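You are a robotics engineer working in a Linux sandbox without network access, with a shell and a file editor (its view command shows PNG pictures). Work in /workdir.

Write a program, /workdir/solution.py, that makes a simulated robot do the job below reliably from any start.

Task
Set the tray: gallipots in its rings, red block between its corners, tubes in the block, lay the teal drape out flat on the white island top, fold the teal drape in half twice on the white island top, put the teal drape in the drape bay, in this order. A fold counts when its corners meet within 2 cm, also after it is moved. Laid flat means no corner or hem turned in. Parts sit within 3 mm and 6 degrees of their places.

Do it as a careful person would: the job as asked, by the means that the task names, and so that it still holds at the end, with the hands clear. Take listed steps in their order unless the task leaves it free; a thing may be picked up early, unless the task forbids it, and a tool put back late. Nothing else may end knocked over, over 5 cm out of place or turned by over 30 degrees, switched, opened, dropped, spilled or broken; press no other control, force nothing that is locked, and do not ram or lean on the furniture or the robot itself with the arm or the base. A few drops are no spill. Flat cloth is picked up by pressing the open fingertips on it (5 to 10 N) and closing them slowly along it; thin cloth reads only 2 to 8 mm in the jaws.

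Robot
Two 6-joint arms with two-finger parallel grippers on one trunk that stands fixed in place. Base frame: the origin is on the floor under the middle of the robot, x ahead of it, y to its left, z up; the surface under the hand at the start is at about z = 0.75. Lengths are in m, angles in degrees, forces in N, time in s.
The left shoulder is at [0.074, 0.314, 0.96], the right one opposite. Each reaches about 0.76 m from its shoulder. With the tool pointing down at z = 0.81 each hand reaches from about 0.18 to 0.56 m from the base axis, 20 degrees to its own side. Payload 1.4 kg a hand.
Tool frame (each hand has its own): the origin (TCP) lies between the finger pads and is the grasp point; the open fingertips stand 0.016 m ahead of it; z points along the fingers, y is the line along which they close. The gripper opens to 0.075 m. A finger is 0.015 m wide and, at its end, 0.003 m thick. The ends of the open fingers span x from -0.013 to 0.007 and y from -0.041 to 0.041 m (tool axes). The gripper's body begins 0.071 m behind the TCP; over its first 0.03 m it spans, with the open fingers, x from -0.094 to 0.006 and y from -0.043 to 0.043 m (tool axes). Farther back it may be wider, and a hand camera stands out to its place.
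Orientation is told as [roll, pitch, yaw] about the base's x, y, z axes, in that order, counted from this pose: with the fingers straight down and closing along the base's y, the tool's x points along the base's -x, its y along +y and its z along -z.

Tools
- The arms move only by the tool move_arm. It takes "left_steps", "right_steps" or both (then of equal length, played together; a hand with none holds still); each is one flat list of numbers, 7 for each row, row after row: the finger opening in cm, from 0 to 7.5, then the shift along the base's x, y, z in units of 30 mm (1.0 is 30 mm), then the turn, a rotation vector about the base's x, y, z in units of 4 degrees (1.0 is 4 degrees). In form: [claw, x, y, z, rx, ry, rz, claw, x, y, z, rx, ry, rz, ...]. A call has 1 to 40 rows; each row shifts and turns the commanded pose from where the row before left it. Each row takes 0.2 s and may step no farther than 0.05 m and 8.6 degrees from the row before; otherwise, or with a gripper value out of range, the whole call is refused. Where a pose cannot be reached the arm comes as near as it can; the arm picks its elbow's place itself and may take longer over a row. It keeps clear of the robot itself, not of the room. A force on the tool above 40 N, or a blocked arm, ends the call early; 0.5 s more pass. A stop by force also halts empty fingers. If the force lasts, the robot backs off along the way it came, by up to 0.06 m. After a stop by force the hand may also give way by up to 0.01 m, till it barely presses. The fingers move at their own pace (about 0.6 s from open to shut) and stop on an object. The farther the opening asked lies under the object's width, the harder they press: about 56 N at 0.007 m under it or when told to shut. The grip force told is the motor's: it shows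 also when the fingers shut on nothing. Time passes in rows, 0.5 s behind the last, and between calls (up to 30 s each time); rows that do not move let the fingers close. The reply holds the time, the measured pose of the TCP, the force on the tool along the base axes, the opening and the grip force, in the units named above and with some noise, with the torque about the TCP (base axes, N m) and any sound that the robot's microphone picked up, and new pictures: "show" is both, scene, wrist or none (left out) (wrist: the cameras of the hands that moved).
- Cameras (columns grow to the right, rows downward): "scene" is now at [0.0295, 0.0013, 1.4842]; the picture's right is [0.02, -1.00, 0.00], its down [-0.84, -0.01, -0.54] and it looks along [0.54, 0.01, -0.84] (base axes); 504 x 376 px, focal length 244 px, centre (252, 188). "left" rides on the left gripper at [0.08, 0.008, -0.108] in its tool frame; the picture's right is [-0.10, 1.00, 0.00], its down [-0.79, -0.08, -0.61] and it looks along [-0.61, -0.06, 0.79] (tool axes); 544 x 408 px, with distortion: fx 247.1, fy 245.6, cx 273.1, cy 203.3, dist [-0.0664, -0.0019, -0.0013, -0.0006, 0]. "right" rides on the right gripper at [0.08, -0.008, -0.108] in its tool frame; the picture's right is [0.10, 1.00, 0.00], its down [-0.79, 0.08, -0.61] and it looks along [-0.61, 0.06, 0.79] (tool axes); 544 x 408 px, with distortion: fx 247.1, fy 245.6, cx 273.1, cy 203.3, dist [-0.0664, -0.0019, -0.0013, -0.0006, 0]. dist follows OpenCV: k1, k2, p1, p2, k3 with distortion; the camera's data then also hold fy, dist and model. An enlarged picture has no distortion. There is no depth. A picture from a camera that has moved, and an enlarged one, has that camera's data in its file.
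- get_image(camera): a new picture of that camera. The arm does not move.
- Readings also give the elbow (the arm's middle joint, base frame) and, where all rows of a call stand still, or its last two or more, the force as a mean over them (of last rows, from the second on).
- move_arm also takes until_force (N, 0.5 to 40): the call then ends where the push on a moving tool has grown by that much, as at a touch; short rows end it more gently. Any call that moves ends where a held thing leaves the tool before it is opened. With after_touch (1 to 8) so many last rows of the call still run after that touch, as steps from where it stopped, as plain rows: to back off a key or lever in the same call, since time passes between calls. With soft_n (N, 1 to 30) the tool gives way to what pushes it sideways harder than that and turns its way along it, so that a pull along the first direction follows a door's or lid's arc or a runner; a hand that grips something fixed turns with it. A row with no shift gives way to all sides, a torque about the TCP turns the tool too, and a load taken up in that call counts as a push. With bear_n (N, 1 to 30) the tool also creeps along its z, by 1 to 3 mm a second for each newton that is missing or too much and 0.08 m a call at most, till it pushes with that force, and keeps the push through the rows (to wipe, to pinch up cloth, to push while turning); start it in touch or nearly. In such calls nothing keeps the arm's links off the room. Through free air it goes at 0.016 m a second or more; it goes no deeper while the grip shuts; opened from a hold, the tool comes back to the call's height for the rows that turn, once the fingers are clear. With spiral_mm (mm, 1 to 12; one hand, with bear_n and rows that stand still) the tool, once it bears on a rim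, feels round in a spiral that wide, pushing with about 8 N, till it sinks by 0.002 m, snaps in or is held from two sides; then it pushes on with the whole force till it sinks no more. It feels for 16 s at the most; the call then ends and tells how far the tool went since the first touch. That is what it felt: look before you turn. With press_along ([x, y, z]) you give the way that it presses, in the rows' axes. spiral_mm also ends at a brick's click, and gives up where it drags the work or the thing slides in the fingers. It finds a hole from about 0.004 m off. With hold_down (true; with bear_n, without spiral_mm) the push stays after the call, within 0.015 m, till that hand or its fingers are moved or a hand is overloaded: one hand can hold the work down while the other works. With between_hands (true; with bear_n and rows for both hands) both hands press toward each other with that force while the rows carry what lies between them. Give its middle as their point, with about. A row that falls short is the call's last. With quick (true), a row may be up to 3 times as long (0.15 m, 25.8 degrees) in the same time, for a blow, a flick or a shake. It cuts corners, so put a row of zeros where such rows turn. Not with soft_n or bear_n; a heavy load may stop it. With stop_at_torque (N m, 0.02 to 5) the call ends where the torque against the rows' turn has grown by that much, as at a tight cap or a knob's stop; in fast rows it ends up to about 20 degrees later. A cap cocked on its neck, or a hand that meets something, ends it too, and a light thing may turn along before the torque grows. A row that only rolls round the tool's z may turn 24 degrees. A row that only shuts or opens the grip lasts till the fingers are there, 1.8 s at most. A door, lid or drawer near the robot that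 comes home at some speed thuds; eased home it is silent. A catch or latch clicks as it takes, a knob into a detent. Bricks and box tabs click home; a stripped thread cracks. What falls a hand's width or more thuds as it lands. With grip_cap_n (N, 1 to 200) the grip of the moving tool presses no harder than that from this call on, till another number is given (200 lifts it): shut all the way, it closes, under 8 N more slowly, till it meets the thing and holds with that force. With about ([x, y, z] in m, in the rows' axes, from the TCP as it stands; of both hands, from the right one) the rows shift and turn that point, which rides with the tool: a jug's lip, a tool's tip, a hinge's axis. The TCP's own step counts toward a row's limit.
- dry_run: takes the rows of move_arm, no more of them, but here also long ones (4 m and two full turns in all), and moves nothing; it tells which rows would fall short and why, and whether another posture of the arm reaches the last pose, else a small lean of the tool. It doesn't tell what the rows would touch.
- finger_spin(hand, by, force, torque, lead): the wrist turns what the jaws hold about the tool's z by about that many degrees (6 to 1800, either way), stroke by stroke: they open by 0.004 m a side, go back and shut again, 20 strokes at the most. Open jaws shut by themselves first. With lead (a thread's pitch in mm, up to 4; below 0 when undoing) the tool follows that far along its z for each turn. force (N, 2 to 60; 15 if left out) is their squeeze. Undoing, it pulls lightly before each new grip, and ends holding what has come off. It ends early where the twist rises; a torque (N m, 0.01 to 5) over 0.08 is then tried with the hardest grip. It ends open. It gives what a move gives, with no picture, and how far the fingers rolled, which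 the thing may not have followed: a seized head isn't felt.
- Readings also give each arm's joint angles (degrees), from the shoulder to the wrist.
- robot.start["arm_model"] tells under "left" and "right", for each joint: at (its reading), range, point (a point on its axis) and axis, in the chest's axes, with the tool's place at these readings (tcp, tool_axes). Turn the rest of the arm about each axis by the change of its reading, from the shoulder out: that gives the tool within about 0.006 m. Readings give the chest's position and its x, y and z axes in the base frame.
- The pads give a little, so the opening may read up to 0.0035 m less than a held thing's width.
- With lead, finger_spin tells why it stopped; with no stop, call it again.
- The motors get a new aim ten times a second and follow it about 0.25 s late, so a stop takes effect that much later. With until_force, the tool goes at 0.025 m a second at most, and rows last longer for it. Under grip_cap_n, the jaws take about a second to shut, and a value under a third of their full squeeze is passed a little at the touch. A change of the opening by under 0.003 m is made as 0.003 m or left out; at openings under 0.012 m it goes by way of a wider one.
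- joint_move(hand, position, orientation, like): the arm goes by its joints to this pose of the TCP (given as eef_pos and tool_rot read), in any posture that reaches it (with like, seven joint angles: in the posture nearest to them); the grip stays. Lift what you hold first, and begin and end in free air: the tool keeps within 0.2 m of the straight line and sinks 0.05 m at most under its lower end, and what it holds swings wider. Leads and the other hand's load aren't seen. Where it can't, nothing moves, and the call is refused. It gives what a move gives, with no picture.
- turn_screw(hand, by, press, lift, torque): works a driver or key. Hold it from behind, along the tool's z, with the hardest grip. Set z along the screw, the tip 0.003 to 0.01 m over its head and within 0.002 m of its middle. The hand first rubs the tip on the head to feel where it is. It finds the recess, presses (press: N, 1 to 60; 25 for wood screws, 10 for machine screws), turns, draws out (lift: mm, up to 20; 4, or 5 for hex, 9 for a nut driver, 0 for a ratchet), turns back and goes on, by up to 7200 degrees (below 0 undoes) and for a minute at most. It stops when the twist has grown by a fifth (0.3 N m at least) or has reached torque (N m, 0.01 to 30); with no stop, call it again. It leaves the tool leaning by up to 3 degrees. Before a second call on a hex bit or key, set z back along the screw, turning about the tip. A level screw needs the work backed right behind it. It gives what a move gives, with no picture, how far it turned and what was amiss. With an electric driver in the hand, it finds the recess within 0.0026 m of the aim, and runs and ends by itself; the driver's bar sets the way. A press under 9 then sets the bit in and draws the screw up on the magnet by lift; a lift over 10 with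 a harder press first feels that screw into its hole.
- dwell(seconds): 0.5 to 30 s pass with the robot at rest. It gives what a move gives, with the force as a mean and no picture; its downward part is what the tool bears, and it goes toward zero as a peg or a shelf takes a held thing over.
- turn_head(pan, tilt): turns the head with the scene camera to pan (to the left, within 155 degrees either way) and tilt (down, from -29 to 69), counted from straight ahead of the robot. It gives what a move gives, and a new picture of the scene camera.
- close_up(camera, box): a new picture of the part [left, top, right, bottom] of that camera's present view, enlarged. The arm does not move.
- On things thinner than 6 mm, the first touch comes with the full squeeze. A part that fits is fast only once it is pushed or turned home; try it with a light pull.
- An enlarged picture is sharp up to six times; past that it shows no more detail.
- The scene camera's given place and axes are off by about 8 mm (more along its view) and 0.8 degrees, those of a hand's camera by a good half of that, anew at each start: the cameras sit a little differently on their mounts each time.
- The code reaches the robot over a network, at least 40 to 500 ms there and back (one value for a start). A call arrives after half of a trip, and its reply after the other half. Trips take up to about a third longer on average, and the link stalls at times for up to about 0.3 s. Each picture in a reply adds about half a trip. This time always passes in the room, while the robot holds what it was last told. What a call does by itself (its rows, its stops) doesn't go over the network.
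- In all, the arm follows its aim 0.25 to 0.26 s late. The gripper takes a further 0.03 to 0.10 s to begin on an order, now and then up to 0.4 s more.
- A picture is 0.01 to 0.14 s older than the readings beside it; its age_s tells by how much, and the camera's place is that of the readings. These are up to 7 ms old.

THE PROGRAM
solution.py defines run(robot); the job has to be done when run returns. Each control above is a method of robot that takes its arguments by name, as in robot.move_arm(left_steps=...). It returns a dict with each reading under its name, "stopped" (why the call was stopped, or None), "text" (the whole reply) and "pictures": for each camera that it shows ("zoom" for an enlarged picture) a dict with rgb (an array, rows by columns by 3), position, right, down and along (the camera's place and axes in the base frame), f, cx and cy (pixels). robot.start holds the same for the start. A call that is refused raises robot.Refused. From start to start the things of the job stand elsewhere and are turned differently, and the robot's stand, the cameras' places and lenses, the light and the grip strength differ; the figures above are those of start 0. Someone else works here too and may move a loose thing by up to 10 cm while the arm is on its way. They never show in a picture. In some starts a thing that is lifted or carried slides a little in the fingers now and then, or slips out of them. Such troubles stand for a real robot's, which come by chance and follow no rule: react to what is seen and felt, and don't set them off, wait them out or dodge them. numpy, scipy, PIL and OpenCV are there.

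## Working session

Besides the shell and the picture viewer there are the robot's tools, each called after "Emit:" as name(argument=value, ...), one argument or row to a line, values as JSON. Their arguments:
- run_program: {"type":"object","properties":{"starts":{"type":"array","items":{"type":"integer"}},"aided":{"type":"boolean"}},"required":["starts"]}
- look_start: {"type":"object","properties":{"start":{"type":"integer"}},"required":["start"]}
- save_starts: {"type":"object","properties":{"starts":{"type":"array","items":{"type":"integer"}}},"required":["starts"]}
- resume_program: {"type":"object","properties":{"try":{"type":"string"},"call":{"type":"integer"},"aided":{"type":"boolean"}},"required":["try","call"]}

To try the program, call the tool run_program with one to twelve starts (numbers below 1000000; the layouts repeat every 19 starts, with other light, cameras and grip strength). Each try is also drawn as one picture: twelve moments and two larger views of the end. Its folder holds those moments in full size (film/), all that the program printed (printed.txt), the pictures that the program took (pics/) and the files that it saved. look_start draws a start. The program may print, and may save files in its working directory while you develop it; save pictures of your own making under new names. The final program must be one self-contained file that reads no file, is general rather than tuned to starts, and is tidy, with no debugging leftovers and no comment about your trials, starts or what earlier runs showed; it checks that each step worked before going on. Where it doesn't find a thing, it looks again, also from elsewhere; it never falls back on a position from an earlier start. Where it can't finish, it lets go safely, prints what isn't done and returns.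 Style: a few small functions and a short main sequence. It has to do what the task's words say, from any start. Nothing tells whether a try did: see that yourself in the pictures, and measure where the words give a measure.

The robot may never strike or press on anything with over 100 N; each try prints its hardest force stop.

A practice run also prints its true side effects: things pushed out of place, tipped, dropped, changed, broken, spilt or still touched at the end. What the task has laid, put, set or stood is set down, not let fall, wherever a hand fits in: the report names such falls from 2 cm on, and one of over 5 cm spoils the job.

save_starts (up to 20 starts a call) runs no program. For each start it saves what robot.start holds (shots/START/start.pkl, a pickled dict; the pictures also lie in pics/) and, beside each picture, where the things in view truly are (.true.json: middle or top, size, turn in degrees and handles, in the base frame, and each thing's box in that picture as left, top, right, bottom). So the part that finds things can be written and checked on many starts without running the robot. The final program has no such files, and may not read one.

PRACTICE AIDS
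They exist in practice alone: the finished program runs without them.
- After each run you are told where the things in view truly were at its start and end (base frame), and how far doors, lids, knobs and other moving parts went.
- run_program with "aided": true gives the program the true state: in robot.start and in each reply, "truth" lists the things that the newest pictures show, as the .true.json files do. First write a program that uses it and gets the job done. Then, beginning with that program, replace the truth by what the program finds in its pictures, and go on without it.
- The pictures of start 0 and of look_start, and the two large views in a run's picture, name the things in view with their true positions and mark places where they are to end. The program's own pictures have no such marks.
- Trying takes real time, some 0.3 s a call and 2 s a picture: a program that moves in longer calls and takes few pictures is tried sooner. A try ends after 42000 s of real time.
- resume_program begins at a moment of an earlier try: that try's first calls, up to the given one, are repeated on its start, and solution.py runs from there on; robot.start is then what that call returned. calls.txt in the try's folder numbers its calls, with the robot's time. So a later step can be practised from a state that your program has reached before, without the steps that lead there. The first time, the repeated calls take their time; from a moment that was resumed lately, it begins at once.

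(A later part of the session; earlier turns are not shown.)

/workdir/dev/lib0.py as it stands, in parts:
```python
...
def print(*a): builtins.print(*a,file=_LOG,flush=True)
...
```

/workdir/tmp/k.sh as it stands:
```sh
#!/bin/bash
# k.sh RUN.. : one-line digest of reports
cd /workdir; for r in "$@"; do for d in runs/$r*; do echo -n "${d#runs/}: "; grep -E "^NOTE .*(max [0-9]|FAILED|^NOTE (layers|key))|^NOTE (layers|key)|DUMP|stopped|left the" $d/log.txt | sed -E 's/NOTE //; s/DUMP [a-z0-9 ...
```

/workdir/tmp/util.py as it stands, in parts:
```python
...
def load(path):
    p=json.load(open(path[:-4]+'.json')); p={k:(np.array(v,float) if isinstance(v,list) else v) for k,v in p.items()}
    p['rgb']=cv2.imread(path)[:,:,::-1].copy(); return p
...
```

```bash
cd /workdir && cat dev/p3_parts.py; cat dev/e23.py
```

```text
# ---------------------------------------------------------------- seeing the parts

def circle(radius, z, count=36):
    angles = np.linspace(0, 2 * np.pi, count, endpoint=False)
    return np.c_[radius * np.cos(angles), radius * np.sin(angles), np.full(count, z)]


def darkness(view):
    return -np.log(np.max(colours(view), axis=0) + 30) / 2


def redness(view):
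    red, green, _ = colours(view)
    return (red - green) / (red + green + 20)


def pinkness(view):
    tint = redness(view)
    return 3.5 * cv2.GaussianBlur(np.maximum(tint, 0) * ~grown(tint > 0.33, max(2, round(0.0012 * view.lens[0, 0] / 0.17))), (0, 0), 0.8)


class Part:
    """A kind of part. Its frame is in the middle of its foot; `shape` spans what stands out in `tint`."""

    def __init__(self, name, size, shape, tint, grip_at, sunk, foot=TOP):
        self.name, self.size, self.shape, self.tint = name, np.array(size), np.vstack(shape), tint
        self.grip_at, self.sunk, self.foot = grip_at, sunk, foot

    def balls(self, pose):
        """Balls that cover the part."""
        spare = np.maximum(self.size - self.size[0], 0.008) / 2
        middles = [[0, y, self.size[2] / 2 + z] for y in spare[1] * np.linspace(-1, 1, 3)
                   for z in spare[2] * np.linspace(-1, 1, 4)]
        return np.c_[placed(pose, middles), np.full(len(middles), self.size[0] / 2)]


GALLIPOT = Part("gallipot", [0.042, 0.042, 0.03], circle(0.0201, 0.03), darkness, 0.027, MARK_HEIGHT)
BLOCK = Part("red block", [0.032, 0.06, 0.028],
             [[x, y, z] for x in (-0.0159, 0.0159) for y in (-0.0298, 0.0298) for z in (0, 0.028)], redness, 0.026, MARK_HEIGHT)
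TUBE = Part("tube", [0.018, 0.018, 0.08], [circle(0.0068, 0.019), circle(0.0068, 0.0385)], pinkness, 0.072, 0.023, FLOOR)
HOLE = Part("hole", [0.018, 0.018, 0], circle(0.009, 0), darkness, 0, 0)
HOLES = np.array([[0, -0.016, 0.005], [0, 0.016, 0.005]])


def hull_sides(pixels):
    """The corners of the convex hull of some pixels, with each side's run and outward normal."""
    corners = pixels[cv2.convexHull(pixels.astype(np.float32), returnPoints=False)[:, 0]]
    runs = np.roll(corners, -1, axis=0) - corners
    return corners, runs, unit(runs[:, ::-1] * [1, -1] + 1e-9)


def edges_round(view, tint, pixels, reach, skip):
    """The clearest edges, so many pixels in or out from a hull, that lie against something light.

    Sides between two corners that are marked in `skip` are left out.
    """
    corners, runs, normals = hull_sides(pixels)
    skip = np.isin(corners[:, 0], pixels[skip, 0])
    ends = np.r_[0, np.cumsum(np.linalg.norm(runs, axis=1) * ~(skip & np.roll(skip, -1)))]
    places = np.interp(np.linspace(0, ends[-1], 120, endpoint=False), ends, np.arange(len(ends)))
    side, steps = places.astype(int), np.arange(-reach - 2, reach + 2.1, 0.5)
    lines = (corners[side] + runs[side] * (places % 1)[:, None])[:, None] + normals[side][:, None] * steps[:, None]
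    profile = sample(tint, lines)
    fall = profile[:, :-6] - profile[:, 6:]
    best, top = fall.argmax(1), fall.max(1)
    weight = np.maximum(fall - 0.6 * top[:, None], 0) * (np.abs(np.arange(fall.shape[1]) - best[:, None]) < 5)
    edges = np.einsum("ij,ijk->ik", weight, lines[:, 3:-3]) / (weight.sum(1, keepdims=True) + 1e-9)
    beyond = sample(view.rgb[..., 0], (edges + 2 * normals[side])[None])[0]
    return edges[(top > 0.07) & (best % (fall.shape[1] - 1) > 0) & (beyond > 50) & view.shows(edges)]


def fit_part(views, part, pose, doubts, footless=False):
    """The part's pose near a guess that is doubtful by so much along and about its axes; or None."""
    shape, doubts, change = part.shape, np.array(doubts), np.zeros(6)
    skip = footless & (shape[:, 2] < shape[:, 2].max())
    tints = {view: part.tint(view) for view in views}
    pixel = {view: np.linalg.norm(placed(pose, shape.mean(0)) - view.origin) / view.lens[0, 0] for view in views}

    def moved(change):
        return pose @ frame(UP * part.grip_at + change[:3], turn(change[3:])) @ frame(-UP * part.grip_at)

    def misses(view, change):
        corners, _, normals = hull_sides(view.project(placed(moved(change), shape)))
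        return (edges[view] @ normals.T - (corners * normals).sum(1)).max(1) * pixel[view]

    def costs(change):
        return np.concatenate([scale * np.arctan(misses(view, change) / scale) / (pixel[view] + 0.0005)
                               for view in views] + [change / doubts])
    for reach in (0.008, 0.004, 0.002, 0.0012):
        edges = {view: edges_round(view, tints[view], view.project(placed(moved(change), shape)), reach / pixel[view], skip)
                 for view in views}
        if min(map(len, edges.values())) < 30:
            return None
        scale = max(reach / 3, *pixel.values())
        change = least_squares(costs, change, x_scale=doubts, max_nfev=15).x
    spare = [np.sum(np.abs(misses(view, change)) < max(0.0004, pixel[view])) - 40 - 15000 * pixel[view] for view in views]
    QUALITY[:] = np.round(spare).astype(int).tolist()
    return moved(change) if min(spare) > 0 else None


QUALITY = []


def rim_guesses(view, low, high):
    """Where round things that are dark inside show, between two corners of a level patch."""
    grid = grid_of(*map(np.arange, low[:2], high[:2], [0.0015] * 2), TOP + GALLIPOT.size[2])
    dark, votes = view.sample(darkness(view), grid), 0
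    for way in circle(1 / 0.0015, 0, 24)[:, :2]:
        inner, outer = (np.roll(dark, -np.round(way * radius).astype(int), (0, 1)) for radius in (0.016, 0.025))
        votes = votes + np.clip((inner - outer) / 0.15, -0.5, 1) / 24
    votes = cv2.GaussianBlur(votes, (0, 0), 1.5)
    peaks = (votes >= cv2.dilate(votes, np.ones((15, 15)))) & (votes > 0.5) & view.shows(view.project(grid))
    return [frame(level(point, TOP)) for point in grid[peaks]]


def patch_guesses(view, part):
    """Where patches of the part's tint and of about its size show."""
    for blob in blobs(part.tint(view) > 0.25, 12):
        points = view.on_level(pixels_of(blob), part.foot + part.shape[:, 2].mean())
        middle, sides, angle = cv2.minAreaRect(flat_points(points))
        if 0.5 < min(sides) / np.ptp(part.shape[:, 0]) < 2.5:
            yaw = wrapped(angle + 90 * (sides[0] > sides[1]), 180) if part is BLOCK else 0
            yield frame(level(middle, part.foot), turn(UP * np.radians(yaw)))


def find_parts(view, part, low, high, height_doubt=0.0003, known=()):
    """The poses of all parts of a kind that stand between two corners of a level patch."""
    guesses = rim_guesses(view, low - 0.03, high + 0.03) if part is GALLIPOT else patch_guesses(view, part)
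    doubts = [0.01, 0.01, height_doubt, 1e-3, 1e-3, 0.3 if part is BLOCK else 1e-3]
    poses = (fit_part([view], part, guess, doubts) for guess in (*known, *guesses)
             if np.all((low[:2] < guess[:2, 3]) & (guess[:2, 3] < high[:2])))
    return [pose for pose in poses if pose is not None]


def around(point, radius):
    return point + radius * np.vstack([np.eye(3), -np.eye(3)])


def apart(a, b):
    return np.linalg.norm((a - b)[..., :2], axis=-1)


def nearest(poses, point):
    return min(poses, key=lambda pose: apart(pose[:3, 3], point), default=None)


def upright(point, yaw):
    return frame(point, turn(UP * np.radians(yaw)))


def survey_parts(rig, tray):
    """The poses of the parts on and beside the tray, kind by kind, as the head sees them."""
    low, high = tray[:3, 3] - [0.13, 0.15, 0], tray[:3, 3] + [0.48, 0.3, 0]
    view = rig.zoom([low, high, level([low[0], high[1]], TOP + 0.06), level([high[0], low[1]], TOP)])
    return {part: find_parts(view, part, low, high) for part in (GALLIPOT, BLOCK, TUBE)}


def sight_hole(view, tray, hole):
    """The tray's frame, shifted across the line of sight so that this hole lies where it shows."""
    for part, place, doubt in ((BLOCK, CORNERS, 0.004), (HOLE, hole + UP * TUBE.sunk, 0.0007)):
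        seen = fit_part([view], part, tray @ frame(place), [doubt] * 3 + [0.001, 0.001, 0.02], True)
        if seen is not None:
            sight = unit(seen[:3, 3] - view.origin)
            tray = shifted(tray, np.cross(sight, np.cross(seen[:3, 3] - placed(tray, place), sight)))
    return tray


# ---------------------------------------------------------------- setting the parts

PLACES = [(GALLIPOT, RINGS[1]), (GALLIPOT, RINGS[0]), (BLOCK, CORNERS), (TUBE, CORNERS + HOLES[0]), (TUBE, CORNERS + HOLES[1])]
FINGER = [[-0.002, 0.012], [-0.008, 0], [0.003, 0], [-0.02, -0.02], [-0.006, -0.02], [0.008, -0.02],
          [-0.038, -0.045], [-0.02, -0.045], [0, -0.045], [0.018, -0.045]]


def rim_balls(tray):
    rim = np.vstack([np.linspace(a, b, 24) for a, b in zip(TRAY_RIM, np.roll(TRAY_RIM, 1, axis=0))])
    return np.c_[placed(tray, rim) - UP * 0.006, np.full(len(rim), 0.01)]


def finger_balls(hand, opening):
    points = [[x, side * (opening / 2 + 0.001), z] for x, z in FINGER for side in (-1, 1)]
    return np.c_[placed(hand, points), np.full(len(points), 0.005)]


def backed(hand, distance):
    return shifted(hand, unit(UP - hand[:3, 2]) * distance)


def easiest(arm, options):
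    """The first of some lists of poses that the arm takes at ease, else the least awkward one."""
    best = (np.inf, None)
    for poses in options:
        strain = max(arm.strain(pose) for pose in poses)
        if strain == 0:
            return poses
        best = min(best, (strain, poses), key=lambda found: found[0])
    if best[1] is None:
        raise Failed(f"a place is out of the {arm.side} arm's reach")
    return best[1]


def choose_part(rig, tray, step):
    """Where the part for this step stands; all else on the table becomes an obstacle."""
    part, place = PLACES[step]
    for _ in head_views(rig):
        found = survey_parts(rig, tray)
        log('NOTE survey', [len(x) for x in found.values()])
        done = [kind.balls(tray @ frame(spot)) for kind, spot in PLACES[:step]]
        loose = [pose for pose in found[part]
                 if all(kind is not part or apart(pose[:3, 3], placed(tray, spot)) > 0.02 for kind, spot in PLACES[:step])]
        chosen = nearest(loose, placed(tray, place))
        if chosen is not None:
            others = [kind.balls(pose) for kind in found for pose in found[kind] if apart(pose[:3, 3], chosen[:3, 3]) > 0.02]
            rig.left.obstacles = np.vstack([rim_balls(tray), *done, *others])
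            return chosen
    raise Failed(f"no {part.name} was found standing free")


def choose_grasp(arm, part, pose):
    """The handiest pose of the hand round a part that leaves the fingers room."""
    point = placed(pose, UP * part.grip_at)
    yaws = arm.bearing(point) + np.array([0, -25, 25, -50, 50, -75, 75])
    if part is BLOCK:
        yaws = [wrapped(heading(pose[:3, 0]), 180)]
    hands = (hand_pose(point, yaw, lean) for yaw in yaws for lean in range(0, 51, 5))
    return easiest(arm, ([hand, shifted(hand, UP * 0.04), backed(hand, 0.09)] for hand in hands
                         if ball_gap(finger_balls(hand, arm.opening), arm.obstacles) > -0.005 * (part is BLOCK)))[0]


def check_held(arm, part):
    if abs(arm.width - part.size[1]) > 0.005:
        raise Slipped(f"the {part.name} is not in the fingers")


def take(rig, arm, part, pose):
    """Closes in on a part, looking at it again and again, and lifts it; returns its pose in the hand."""
    arm.opening = min(OPEN, part.size[1] + 0.02)
    hand = choose_grasp(arm, part, pose)
    rig.travel({arm: backed(hand, 0.09)})
    for back in (0.035, 0, None):
        view = rig.zoom(around(placed(pose, part.shape.mean(0)), 0.05), arm)
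        doubt = 0.03 if back else 0.012
        seen = nearest(find_parts(view, part, pose[:3, 3] - doubt, pose[:3, 3] + doubt, 0.01, [pose] * (not back)), pose[:3, 3])
        log('NOTE see', part.name, view.n, QUALITY, None if seen is None else (seen[:3, 3] * 1000).round(1))
        if seen is None:
            raise Slipped(f"the {part.name} is not where it was seen")
        twist = wrapped(heading(seen[:3, 1]) - heading(hand[:3, 1]), 180) if part is BLOCK else 0
        hand = frame(placed(seen, UP * part.grip_at), turn(UP * np.radians(twist)) @ hand[:3, :3])
        pose = upright(seen[:3, 3], heading(hand[:3, 1]) - 90)
        if back is not None:
            if rig.move({arm: [backed(hand, back)]}, speed=0.06):
                raise Slipped(f"the hand met something on its way to the {part.name}")
            rig.settle({arm: backed(hand, back)}, 0.002, 2)
    held = np.linalg.inv(arm.pose) @ pose
    held[1, 3] = 0
    rig.grip([arm], 0, grip_cap_n=20)
    log('NOTE width', arm.width, 'lean', np.degrees(np.arccos(-hand[2, 2])).round(), 'J3', np.degrees(arm.angles[2]).round())
    check_held(arm, part)
    rig.move({arm: [shifted(hand, UP * 0.042)]}, speed=0.05)
    check_held(arm, part)
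    return held


def bring(rig, arm, part, held, tray, place):
    """Carries the part over its place, no higher than need be; returns how it is to be turned on the tray."""
    spins = {GALLIPOT: (0, -25, -50, -90), BLOCK: (0, 180), TUBE: (-50, -70, -90)}[part]
    hand = np.linalg.inv(held)
    end, = easiest(arm, ([tray @ upright(place, spin) @ hand] for spin in spins))
    start = arm.pose
    for height in TOP + np.array([0.046, 0.07, 0.1]):
        way = np.linspace(level((start @ held)[:3, 3], height), level(placed(tray, place), height), 40)
        below = apart(way[:, None], arm.obstacles[:, :3]).min(0) < part.size[1] / 2 + arm.obstacles[:, 3] + 0.008
        if np.max(arm.obstacles[below, 2:].sum(1), initial=0) < height - 0.004:
            break
    over = shifted(end, UP * max(height - (end @ held)[2, 3], part.sunk + 0.03))
    rig.move({arm: [backed(start, height - (start @ held)[2, 3]), over]}, speed=0.12)
    check_held(arm, part)
    return heading((np.linalg.inv(tray) @ end @ held)[:3, 0])


def watch(rig, part, pose, tray, goal, doubts, footless):
    """The poses of a part, or None, and of the tray, as the left hand sees them; both hands look at a tube."""
    points, views = np.vstack([around(placed(at, UP * 0.02), 0.055) for at in (pose, tray @ goal)]), []
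    for arm in rig.arms if part is TUBE else [rig.left]:
        view = rig.zoom(points, arm)
        if part is TUBE:
            seen = sight_hole(view, tray, goal[:3, 3])
        else:
            whole = rig.look(arm)
            marks = sight_marks(whole, tray, 0.01)
            seen = whole.pose @ np.linalg.inv(marks[0]) if marks else tray
        log('NOTE place', view.n, (gap(tray @ goal, seen @ goal) * 1000).round(1)[:3])
        tray = seen if arm is rig.left else tray
        view.pose = tray @ np.linalg.inv(seen) @ view.pose
        views.append(view)
    seen = fit_part(views, part, pose, doubts, footless)
    if seen is None and part is TUBE:
        seen = fit_part(views[1:], part, pose, doubts, footless)
    log('NOTE part', QUALITY, None if seen is None else (gap(pose, seen) * ([1000] * 3 + [57.3] * 3)).round(1))
    check(part, tray, pose if seen is None else seen)
< truncated lines 303-361 >
...oks if part is TUBE and looks else 0.001)
            check_held(arm, part)
            if looks and (not trials or part is not TUBE):
                break
        point, depth = placed(arm.pose, foot), min(part.sunk, 0.008)
        if sink(rig, arm, foot, [point - arc * (point[2] - mouth[2] + 0.0015), mouth - UP * depth]) < depth / 2:
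            sink(rig, arm, foot, [mouth - UP * (part.sunk - 0.001)])
            return tray
        rig.move({arm: [shifted(arm.pose, UP * 0.022)]}, speed=0.05, learn=False)
    raise Failed(f"the {part.name} does not go into its place")


def sits(rig, arm, part, tray, goal):
    """Lets go of the part, and tells whether it stands upright in its place."""
    rig.grip([arm], min(OPEN, part.size[1] + 0.012))
    rig.move({arm: [shifted(arm.pose, UP * 0.035)]}, speed=0.05, learn=False)
    pose, tray = watch(rig, part, tray @ goal, tray, goal, [0.004, 0.004, 0.0002, 0.1, 0.1, 0.1], True)
    if pose is None:
        return False
    off = gap(tray @ goal @ frame(UP * part.size[2] / 2), pose @ frame(UP * part.size[2] / 2))
    log('NOTE sits', (off * ([1000] * 3 + [57.3] * 3)).round(1))
    return np.linalg.norm(off[:3]) < 0.004 and np.linalg.norm(off[3:]) < (0.2 if part is TUBE else 0.1)


def withdraw(rig, arm):
    """Opens the fingers and takes the hand up and back to its resting place."""
    if arm.opening == 0:
        rig.grip([arm], min(OPEN, arm.width + 0.014))
    rig.move({arm: [backed(arm.pose, max(0, TOP + 0.125 - arm.point[2]))]}, speed=0.12)
    rig.travel({arm: rest_pose(arm)})


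def set_part(rig, tray, step):
    part, place = PLACES[step]
    arm = rig.left
    for _ in range(6):
        try:
            pose = choose_part(rig, tray, step)
            if part is TUBE:
                rig.travel({rig.right: hand_pose(placed(tray, place) + UP * 0.16 - toward(50) * 0.19, 50, 17)})
            held = take(rig, arm, part, pose)
            goal = upright(place, bring(rig, arm, part, held, tray, place))
            seated = sits(rig, arm, part, put(rig, arm, part, held, tray, goal), goal)
        except Slipped as e:
            log('NOTE SLIPPED', e)
            seated = False
        for hand in rig.arms if part is TUBE else [arm]:
            withdraw(rig, hand)
        if seated:
            return
    raise Failed(f"a {part.name} would not sit in its place")
@guarded
def run(robot):
    rig,tray=begin(robot); L,R=rig.arms
    for step in range(STEP[0],5): set_part(rig,tray,step); dump(rig,f'step{step}',tray=tray,step=step+1)
    survey_parts(rig,tray); rig.zoom(placed(tray,[[-0.04,0.14,0],[0.06,-0.14,0.05]])); dump(rig,'parts',tray=tray)
```

```bash
cd /workdir && tmp/k.sh 078; sed -n 303,361p dev/p3_parts.py; ls runs/078_start10 | head -30; cat tmp/vm.py; cat tmp/pk.sh
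```

```text
078_start0: @21;flat [[-4 353 0] [5 356 0]] max 356;@56;fold1 [[-26 0 26] [-4 16 13]] max 36;@89;pressed [[-20 1 21] [-4 16 13]] max 29;@124;turned [[3 16 20] [12 10 13]] max 25;@140;key gather r 0.0027 lean 42 [13. 13.];key BC [6 8 8] AD [5 16];key BC [8 10 4] AD [4 12];key BC [8 10 3] AD [3 12];key BC [8 11 3] AD [3 12];key BC [12 -8 -6] AD [4 9];fold2 [[5 7 3] [21 6 24] [9 6 35]] max 36;@185;
078_start10: @21;flat [[6 338 0] [7 357 1]] max 357;@54;fold1 [[-10 4 0] [-13 27 13]] max 32;@93;pressed [[-14 7 0] [-16 27 12]] max 33;@126;turned [[7 13 0] [25 18 12]] max 33;@140;key BC [1 8 1] AD [8 13];key BC [0 8 0] AD [7 14];key BC [1 8 0] AD [7 14];key BC [1 8 0] AD [7 14];key BC [0 8 0] AD [7 14];fold2 [[8 14 0] [5 11 1] [10 11 10]] max 17;@185;
078_start11: @21;#39 move_arm t=84.2 stopped in row 2 (right hand): the held thing left the tool; the commanded pose is now the measured one;flat [[0 354 -1] [2 357 1]] max 357;@64;fold1 [[-1 -1 4] [-4 10 12]] max 16;@97;pressed [[-3 0 10] [-3 11 12]] max 16;@130;turned [[1 3 8] [5 6 10]] max 12;@146;key BC [35 14 19] AD [3 4];key BC [114 -87 138] AD [5 4];key BC [185 -88 98] AD [5 4];key BC [204 -91 72] AD [5 4];key BC [218 -97 39] AD [6 4];fold2 [[6 4 2] [-30 1 13] [-257 102 0]] max 280;@193;
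078_start14: @21;flat [[-4 345 0] [-2 356 0]] max 356;@67;fold1 [[-5 6 10] [0 27 13]] max 29;@100;pressed [[-6 7 11] [-2 26 13]] max 29;@133;turned [[6 7 10] [20 5 13]] max 24;@147;key BC [1 -16 14] AD [6 3];key BC [2 -15 15] AD [4 3];key BC [2 -16 13] AD [4 3];key BC [3 -16 12] AD [4 3];key BC [6 -16 11] AD [4 3];fold2 [[5 2 1] [9 2 0] [-7 5 10]] max 19;@192;
078_start2: @21;flat [[14 353 8] [15 356 0]] max 356;@62;fold1 [[-4 1 4] [9 7 6]] max 12;@95;pressed [[2 0 2] [9 7 6]] max 12;@128;turned [[0 -2 2] [5 -4 7]] max 9;@144;key gather r 0.002 lean 42 [11. 15.];key BC [6 6 8] AD [0 -2];key BC [8 8 3] AD [1 -2];key BC [8 8 3] AD [2 -3];key BC [7 9 3] AD [2 -3];key BC [10 -7 -4] AD [2 -3];fold2 [[4 -3 1] [38 3 2] [11 3 24]] max 38;@187;
078_start3: @23;flat [[3 352 -3] [-1 357 0]] max 357;@64;fold1 [[2 8 2] [12 11 3]] max 16;@99;pressed [[2 7 2] [12 11 3]] max 16;@132;turned [[8 -2 2] [10 -11 3]] max 15;@146;#155 move_arm t=337.9 stopped in row 7 (right hand): the held thing left the tool; the commanded pose is now the measured one;key gather r 0.0046 lean 42 [17. 16.];key BC [0 2 2] AD [4 -6];FAILED Slipped("the drape's hem was not where it had been seen") 'scoop' 1277 'look_at_hem' 1269;
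    return seen, tray


def levers_of(arm, point):
    """How a point that rides with the hand moves as base, shoulder and elbow turn."""
    joints, axes, _ = arm.chain(arm.angles + arm.offsets)
    return np.cross(axes, point - joints)[:3].T


def line_up(rig, arm, foot, mouth, play):
    """Sets base and elbow so that the shoulder alone takes a point in the hand to a mouth just below it.

    Slow joints go in jerks, so this is done by trial; returns the number of trials.
    """
    way = np.sign(arm.way[:3])
    for count in range(80):
        point = placed(arm.pose, foot)
        levers, above = levers_of(arm, point), point[2] - mouth[2]
        short = np.linalg.solve(levers, mouth - point)
        aside = np.linalg.norm(levers - np.outer(levers[:, 1], levers[2] / levers[2, 1]), axis=0)
        step = np.clip(short * 0.7, -0.006, 0.006) * (np.abs(short) * aside > play)
        step[1] = (np.sign(0.011 - above) + np.sign(0.002 - above)) * 0.0006 / levers[2, 1]
        log('creep', (1000 * (point - mouth)).round(1), (short * aside * 1000).round(1), np.degrees(arm.aim - arm.angles).round(2))
        if not (step.any() or way.any()) or arm.width < 0.005:
            break
        rig.play({arm: [arm.aim + np.r_[step + (np.sign(step) - way) * FRICTION[:3] / 2, 0, 0, 0]]})
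        way, arm.way = np.sign(step), np.zeros(6)
    log('NOTE creep', count, (1000 * (point - mouth)).round(1))
    return count


def sink(rig, arm, foot, ends):
    """Takes a point in the hand through these places with the wrist at rest; returns how far it fell short."""
    point, aim, aims = placed(arm.pose, foot), arm.aim, []
    levers = levers_of(arm, point)
    for run in np.diff([point, *ends], axis=0):
        count = 1 + int(np.linalg.norm(run) / 0.004)
        step = np.r_[np.linalg.solve(levers, run) / count, 0, 0, 0]
        way = np.sign(step) * (np.abs(step) > 0.002)
        aim, arm.way = aim + (way - arm.way) * FRICTION / 2, way
        aims += [aim + step * (index + 1) for index in range(count)]
        aim = aims[-1]
    rig.play({arm: aims})
    log('NOTE sink', (1000 * (placed(arm.pose, foot) - ends[-1])).round(1))
    return (placed(arm.pose, foot) - ends[-1])[2]


def put(rig, arm, part, held, tray, goal):
    """Lowers the held part into its place, looking at both on the way; begins anew if it catches on the rim."""
    for _ in range(8):
        for looks in range(6):
            seen, tray = watch(rig, part, arm.pose @ held, tray, goal, [0.004, 0.002, 0.004, 0.02, 0.05, 0.02], part is TUBE)
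            held = held if seen is None else np.linalg.inv(arm.pose) @ seen
            mouth, foot = placed(tray @ goal, UP * part.sunk), held[:3, 3]
            arc = levers_of(arm, mouth)[:, 1] / levers_of(arm, mouth)[2, 1]
            if not looks:
                over = upright(mouth + arc * 0.013, heading((tray @ goal)[:3, 0]))
                rig.move({arm: [over @ np.linalg.inv(held)]}, speed=0.05)
            trials = line_up(rig, arm, foot, mouth, 0.0004 + 0.0001 * looks if part is TUBE and looks else 0.001)
cal.pkl
calls.txt
film
film.png
flat.pkl
fold1.pkl
fold2.pkl
log.txt
pics
pressed.pkl
printed.txt
solution.py
turned.pkl
view_000.pkl
view_002.pkl
view_003.pkl
view_005.pkl
view_007.pkl
view_009.pkl
view_011.pkl
view_014.pkl
view_016.pkl
view_018.pkl
view_020.pkl
view_022.pkl
view_023.pkl
view_025.pkl
view_033.pkl
view_045.pkl
view_050.pkl
# vm.py cols scale run:n run:n ... (n may be 'z' for all scene zooms after call 24, 'last')
exec(open('/workdir/tmp/dev.py').read())
cols,sc=int(sys.argv[1]),float(sys.argv[2]); ims=[]
for a in sys.argv[3:]:
    run,ns=a.split(':'); run=glob.glob(f'/workdir/runs/{run.replace("_","_start")}')[0].split('/')[-1]
    for n in ns.split(','):
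        V=views(run)
        if n=='z': L=[k for k in V if k>24 and lv(run,k).d['side'] is None and lv(run,k).lens[0,0]>300]
        elif n=='w': L=[k for k in V if k>24 and lv(run,k).d['side']]
        elif n[0]=='-': L=[V[int(n)]]
        else: L=[int(n)]
        for k in L:
            im=cv2.resize(bgr(lv(run,k)),None,fx=sc,fy=sc,interpolation=cv2.INTER_AREA); cv2.putText(im,f'{a.split(":")[0]}#{k}',(3,12),0,0.42,(0,0,255)); ims.append(im)
tile(ims,cols)
#!/bin/bash
# pk.sh cols scale RUN.. : montage of the PEEK pictures
cd /workdir; c=$1; s=$2; shift 2; a=""; for r in "$@"; do for d in runs/$r*; do n=$(grep -E "^PEEK$W " $d/log.txt | sed 's/.* //' | paste -sd,); [ -n "$n" ] && a="$a $(echo ${d#runs/} | sed 's/_start/_/'):$n"; done; done; python3 tmp/vm.py $c $s $a > /dev/null
```

```bash
cd /workdir && python3 tmp/vm.py 2 1.4 078_10:-2,-1 078_14:-2,-1; python3 -c "
import json,glob
f=glob.glob('shots/0/pics/*scene*true.json')[0]
for t in json.load(open(f)) if isinstance(json.load(open(f)),list) else json.load(open(f)).values(): print(t)
" | cut -c1-700 | head -14
```

```text
0.0
[{'name': 'steel gallipot', 'centre': [0.287, 0.375, 0.765], 'size': [0.042, 0.042, 0.03], 'yaw': -32.0, 'tilt': 0, 'foot_top_z': [0.75, 0.78], 'box': [122, 235, 140, 251]}, {'name': 'steel gallipot', 'centre': [0.36, 0.375, 0.765], 'size': [0.042, 0.042, 0.03], 'yaw': -90.0, 'tilt': 0, 'foot_top_z': [0.75, 0.78], 'box': [129, 213, 146, 229]}, {'name': 'red tube block', 'centre': [0.425, 0.362, 0.764], 'size': [0.06, 0.032, 0.028], 'yaw': -100.0, 'tilt': 0, 'foot_top_z': [0.75, 0.778], 'box': [135, 196, 159, 211]}, {'name': 'flushing tube', 'centre': [0.519, 0.37, 0.794], 'size': [0.018, 0.018, 0.08], 'yaw': -107.0, 'tilt': 0, 'foot_top_z': [0.754, 0.834], 'box': [142, 168, 153, 181]}, {'nam
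```

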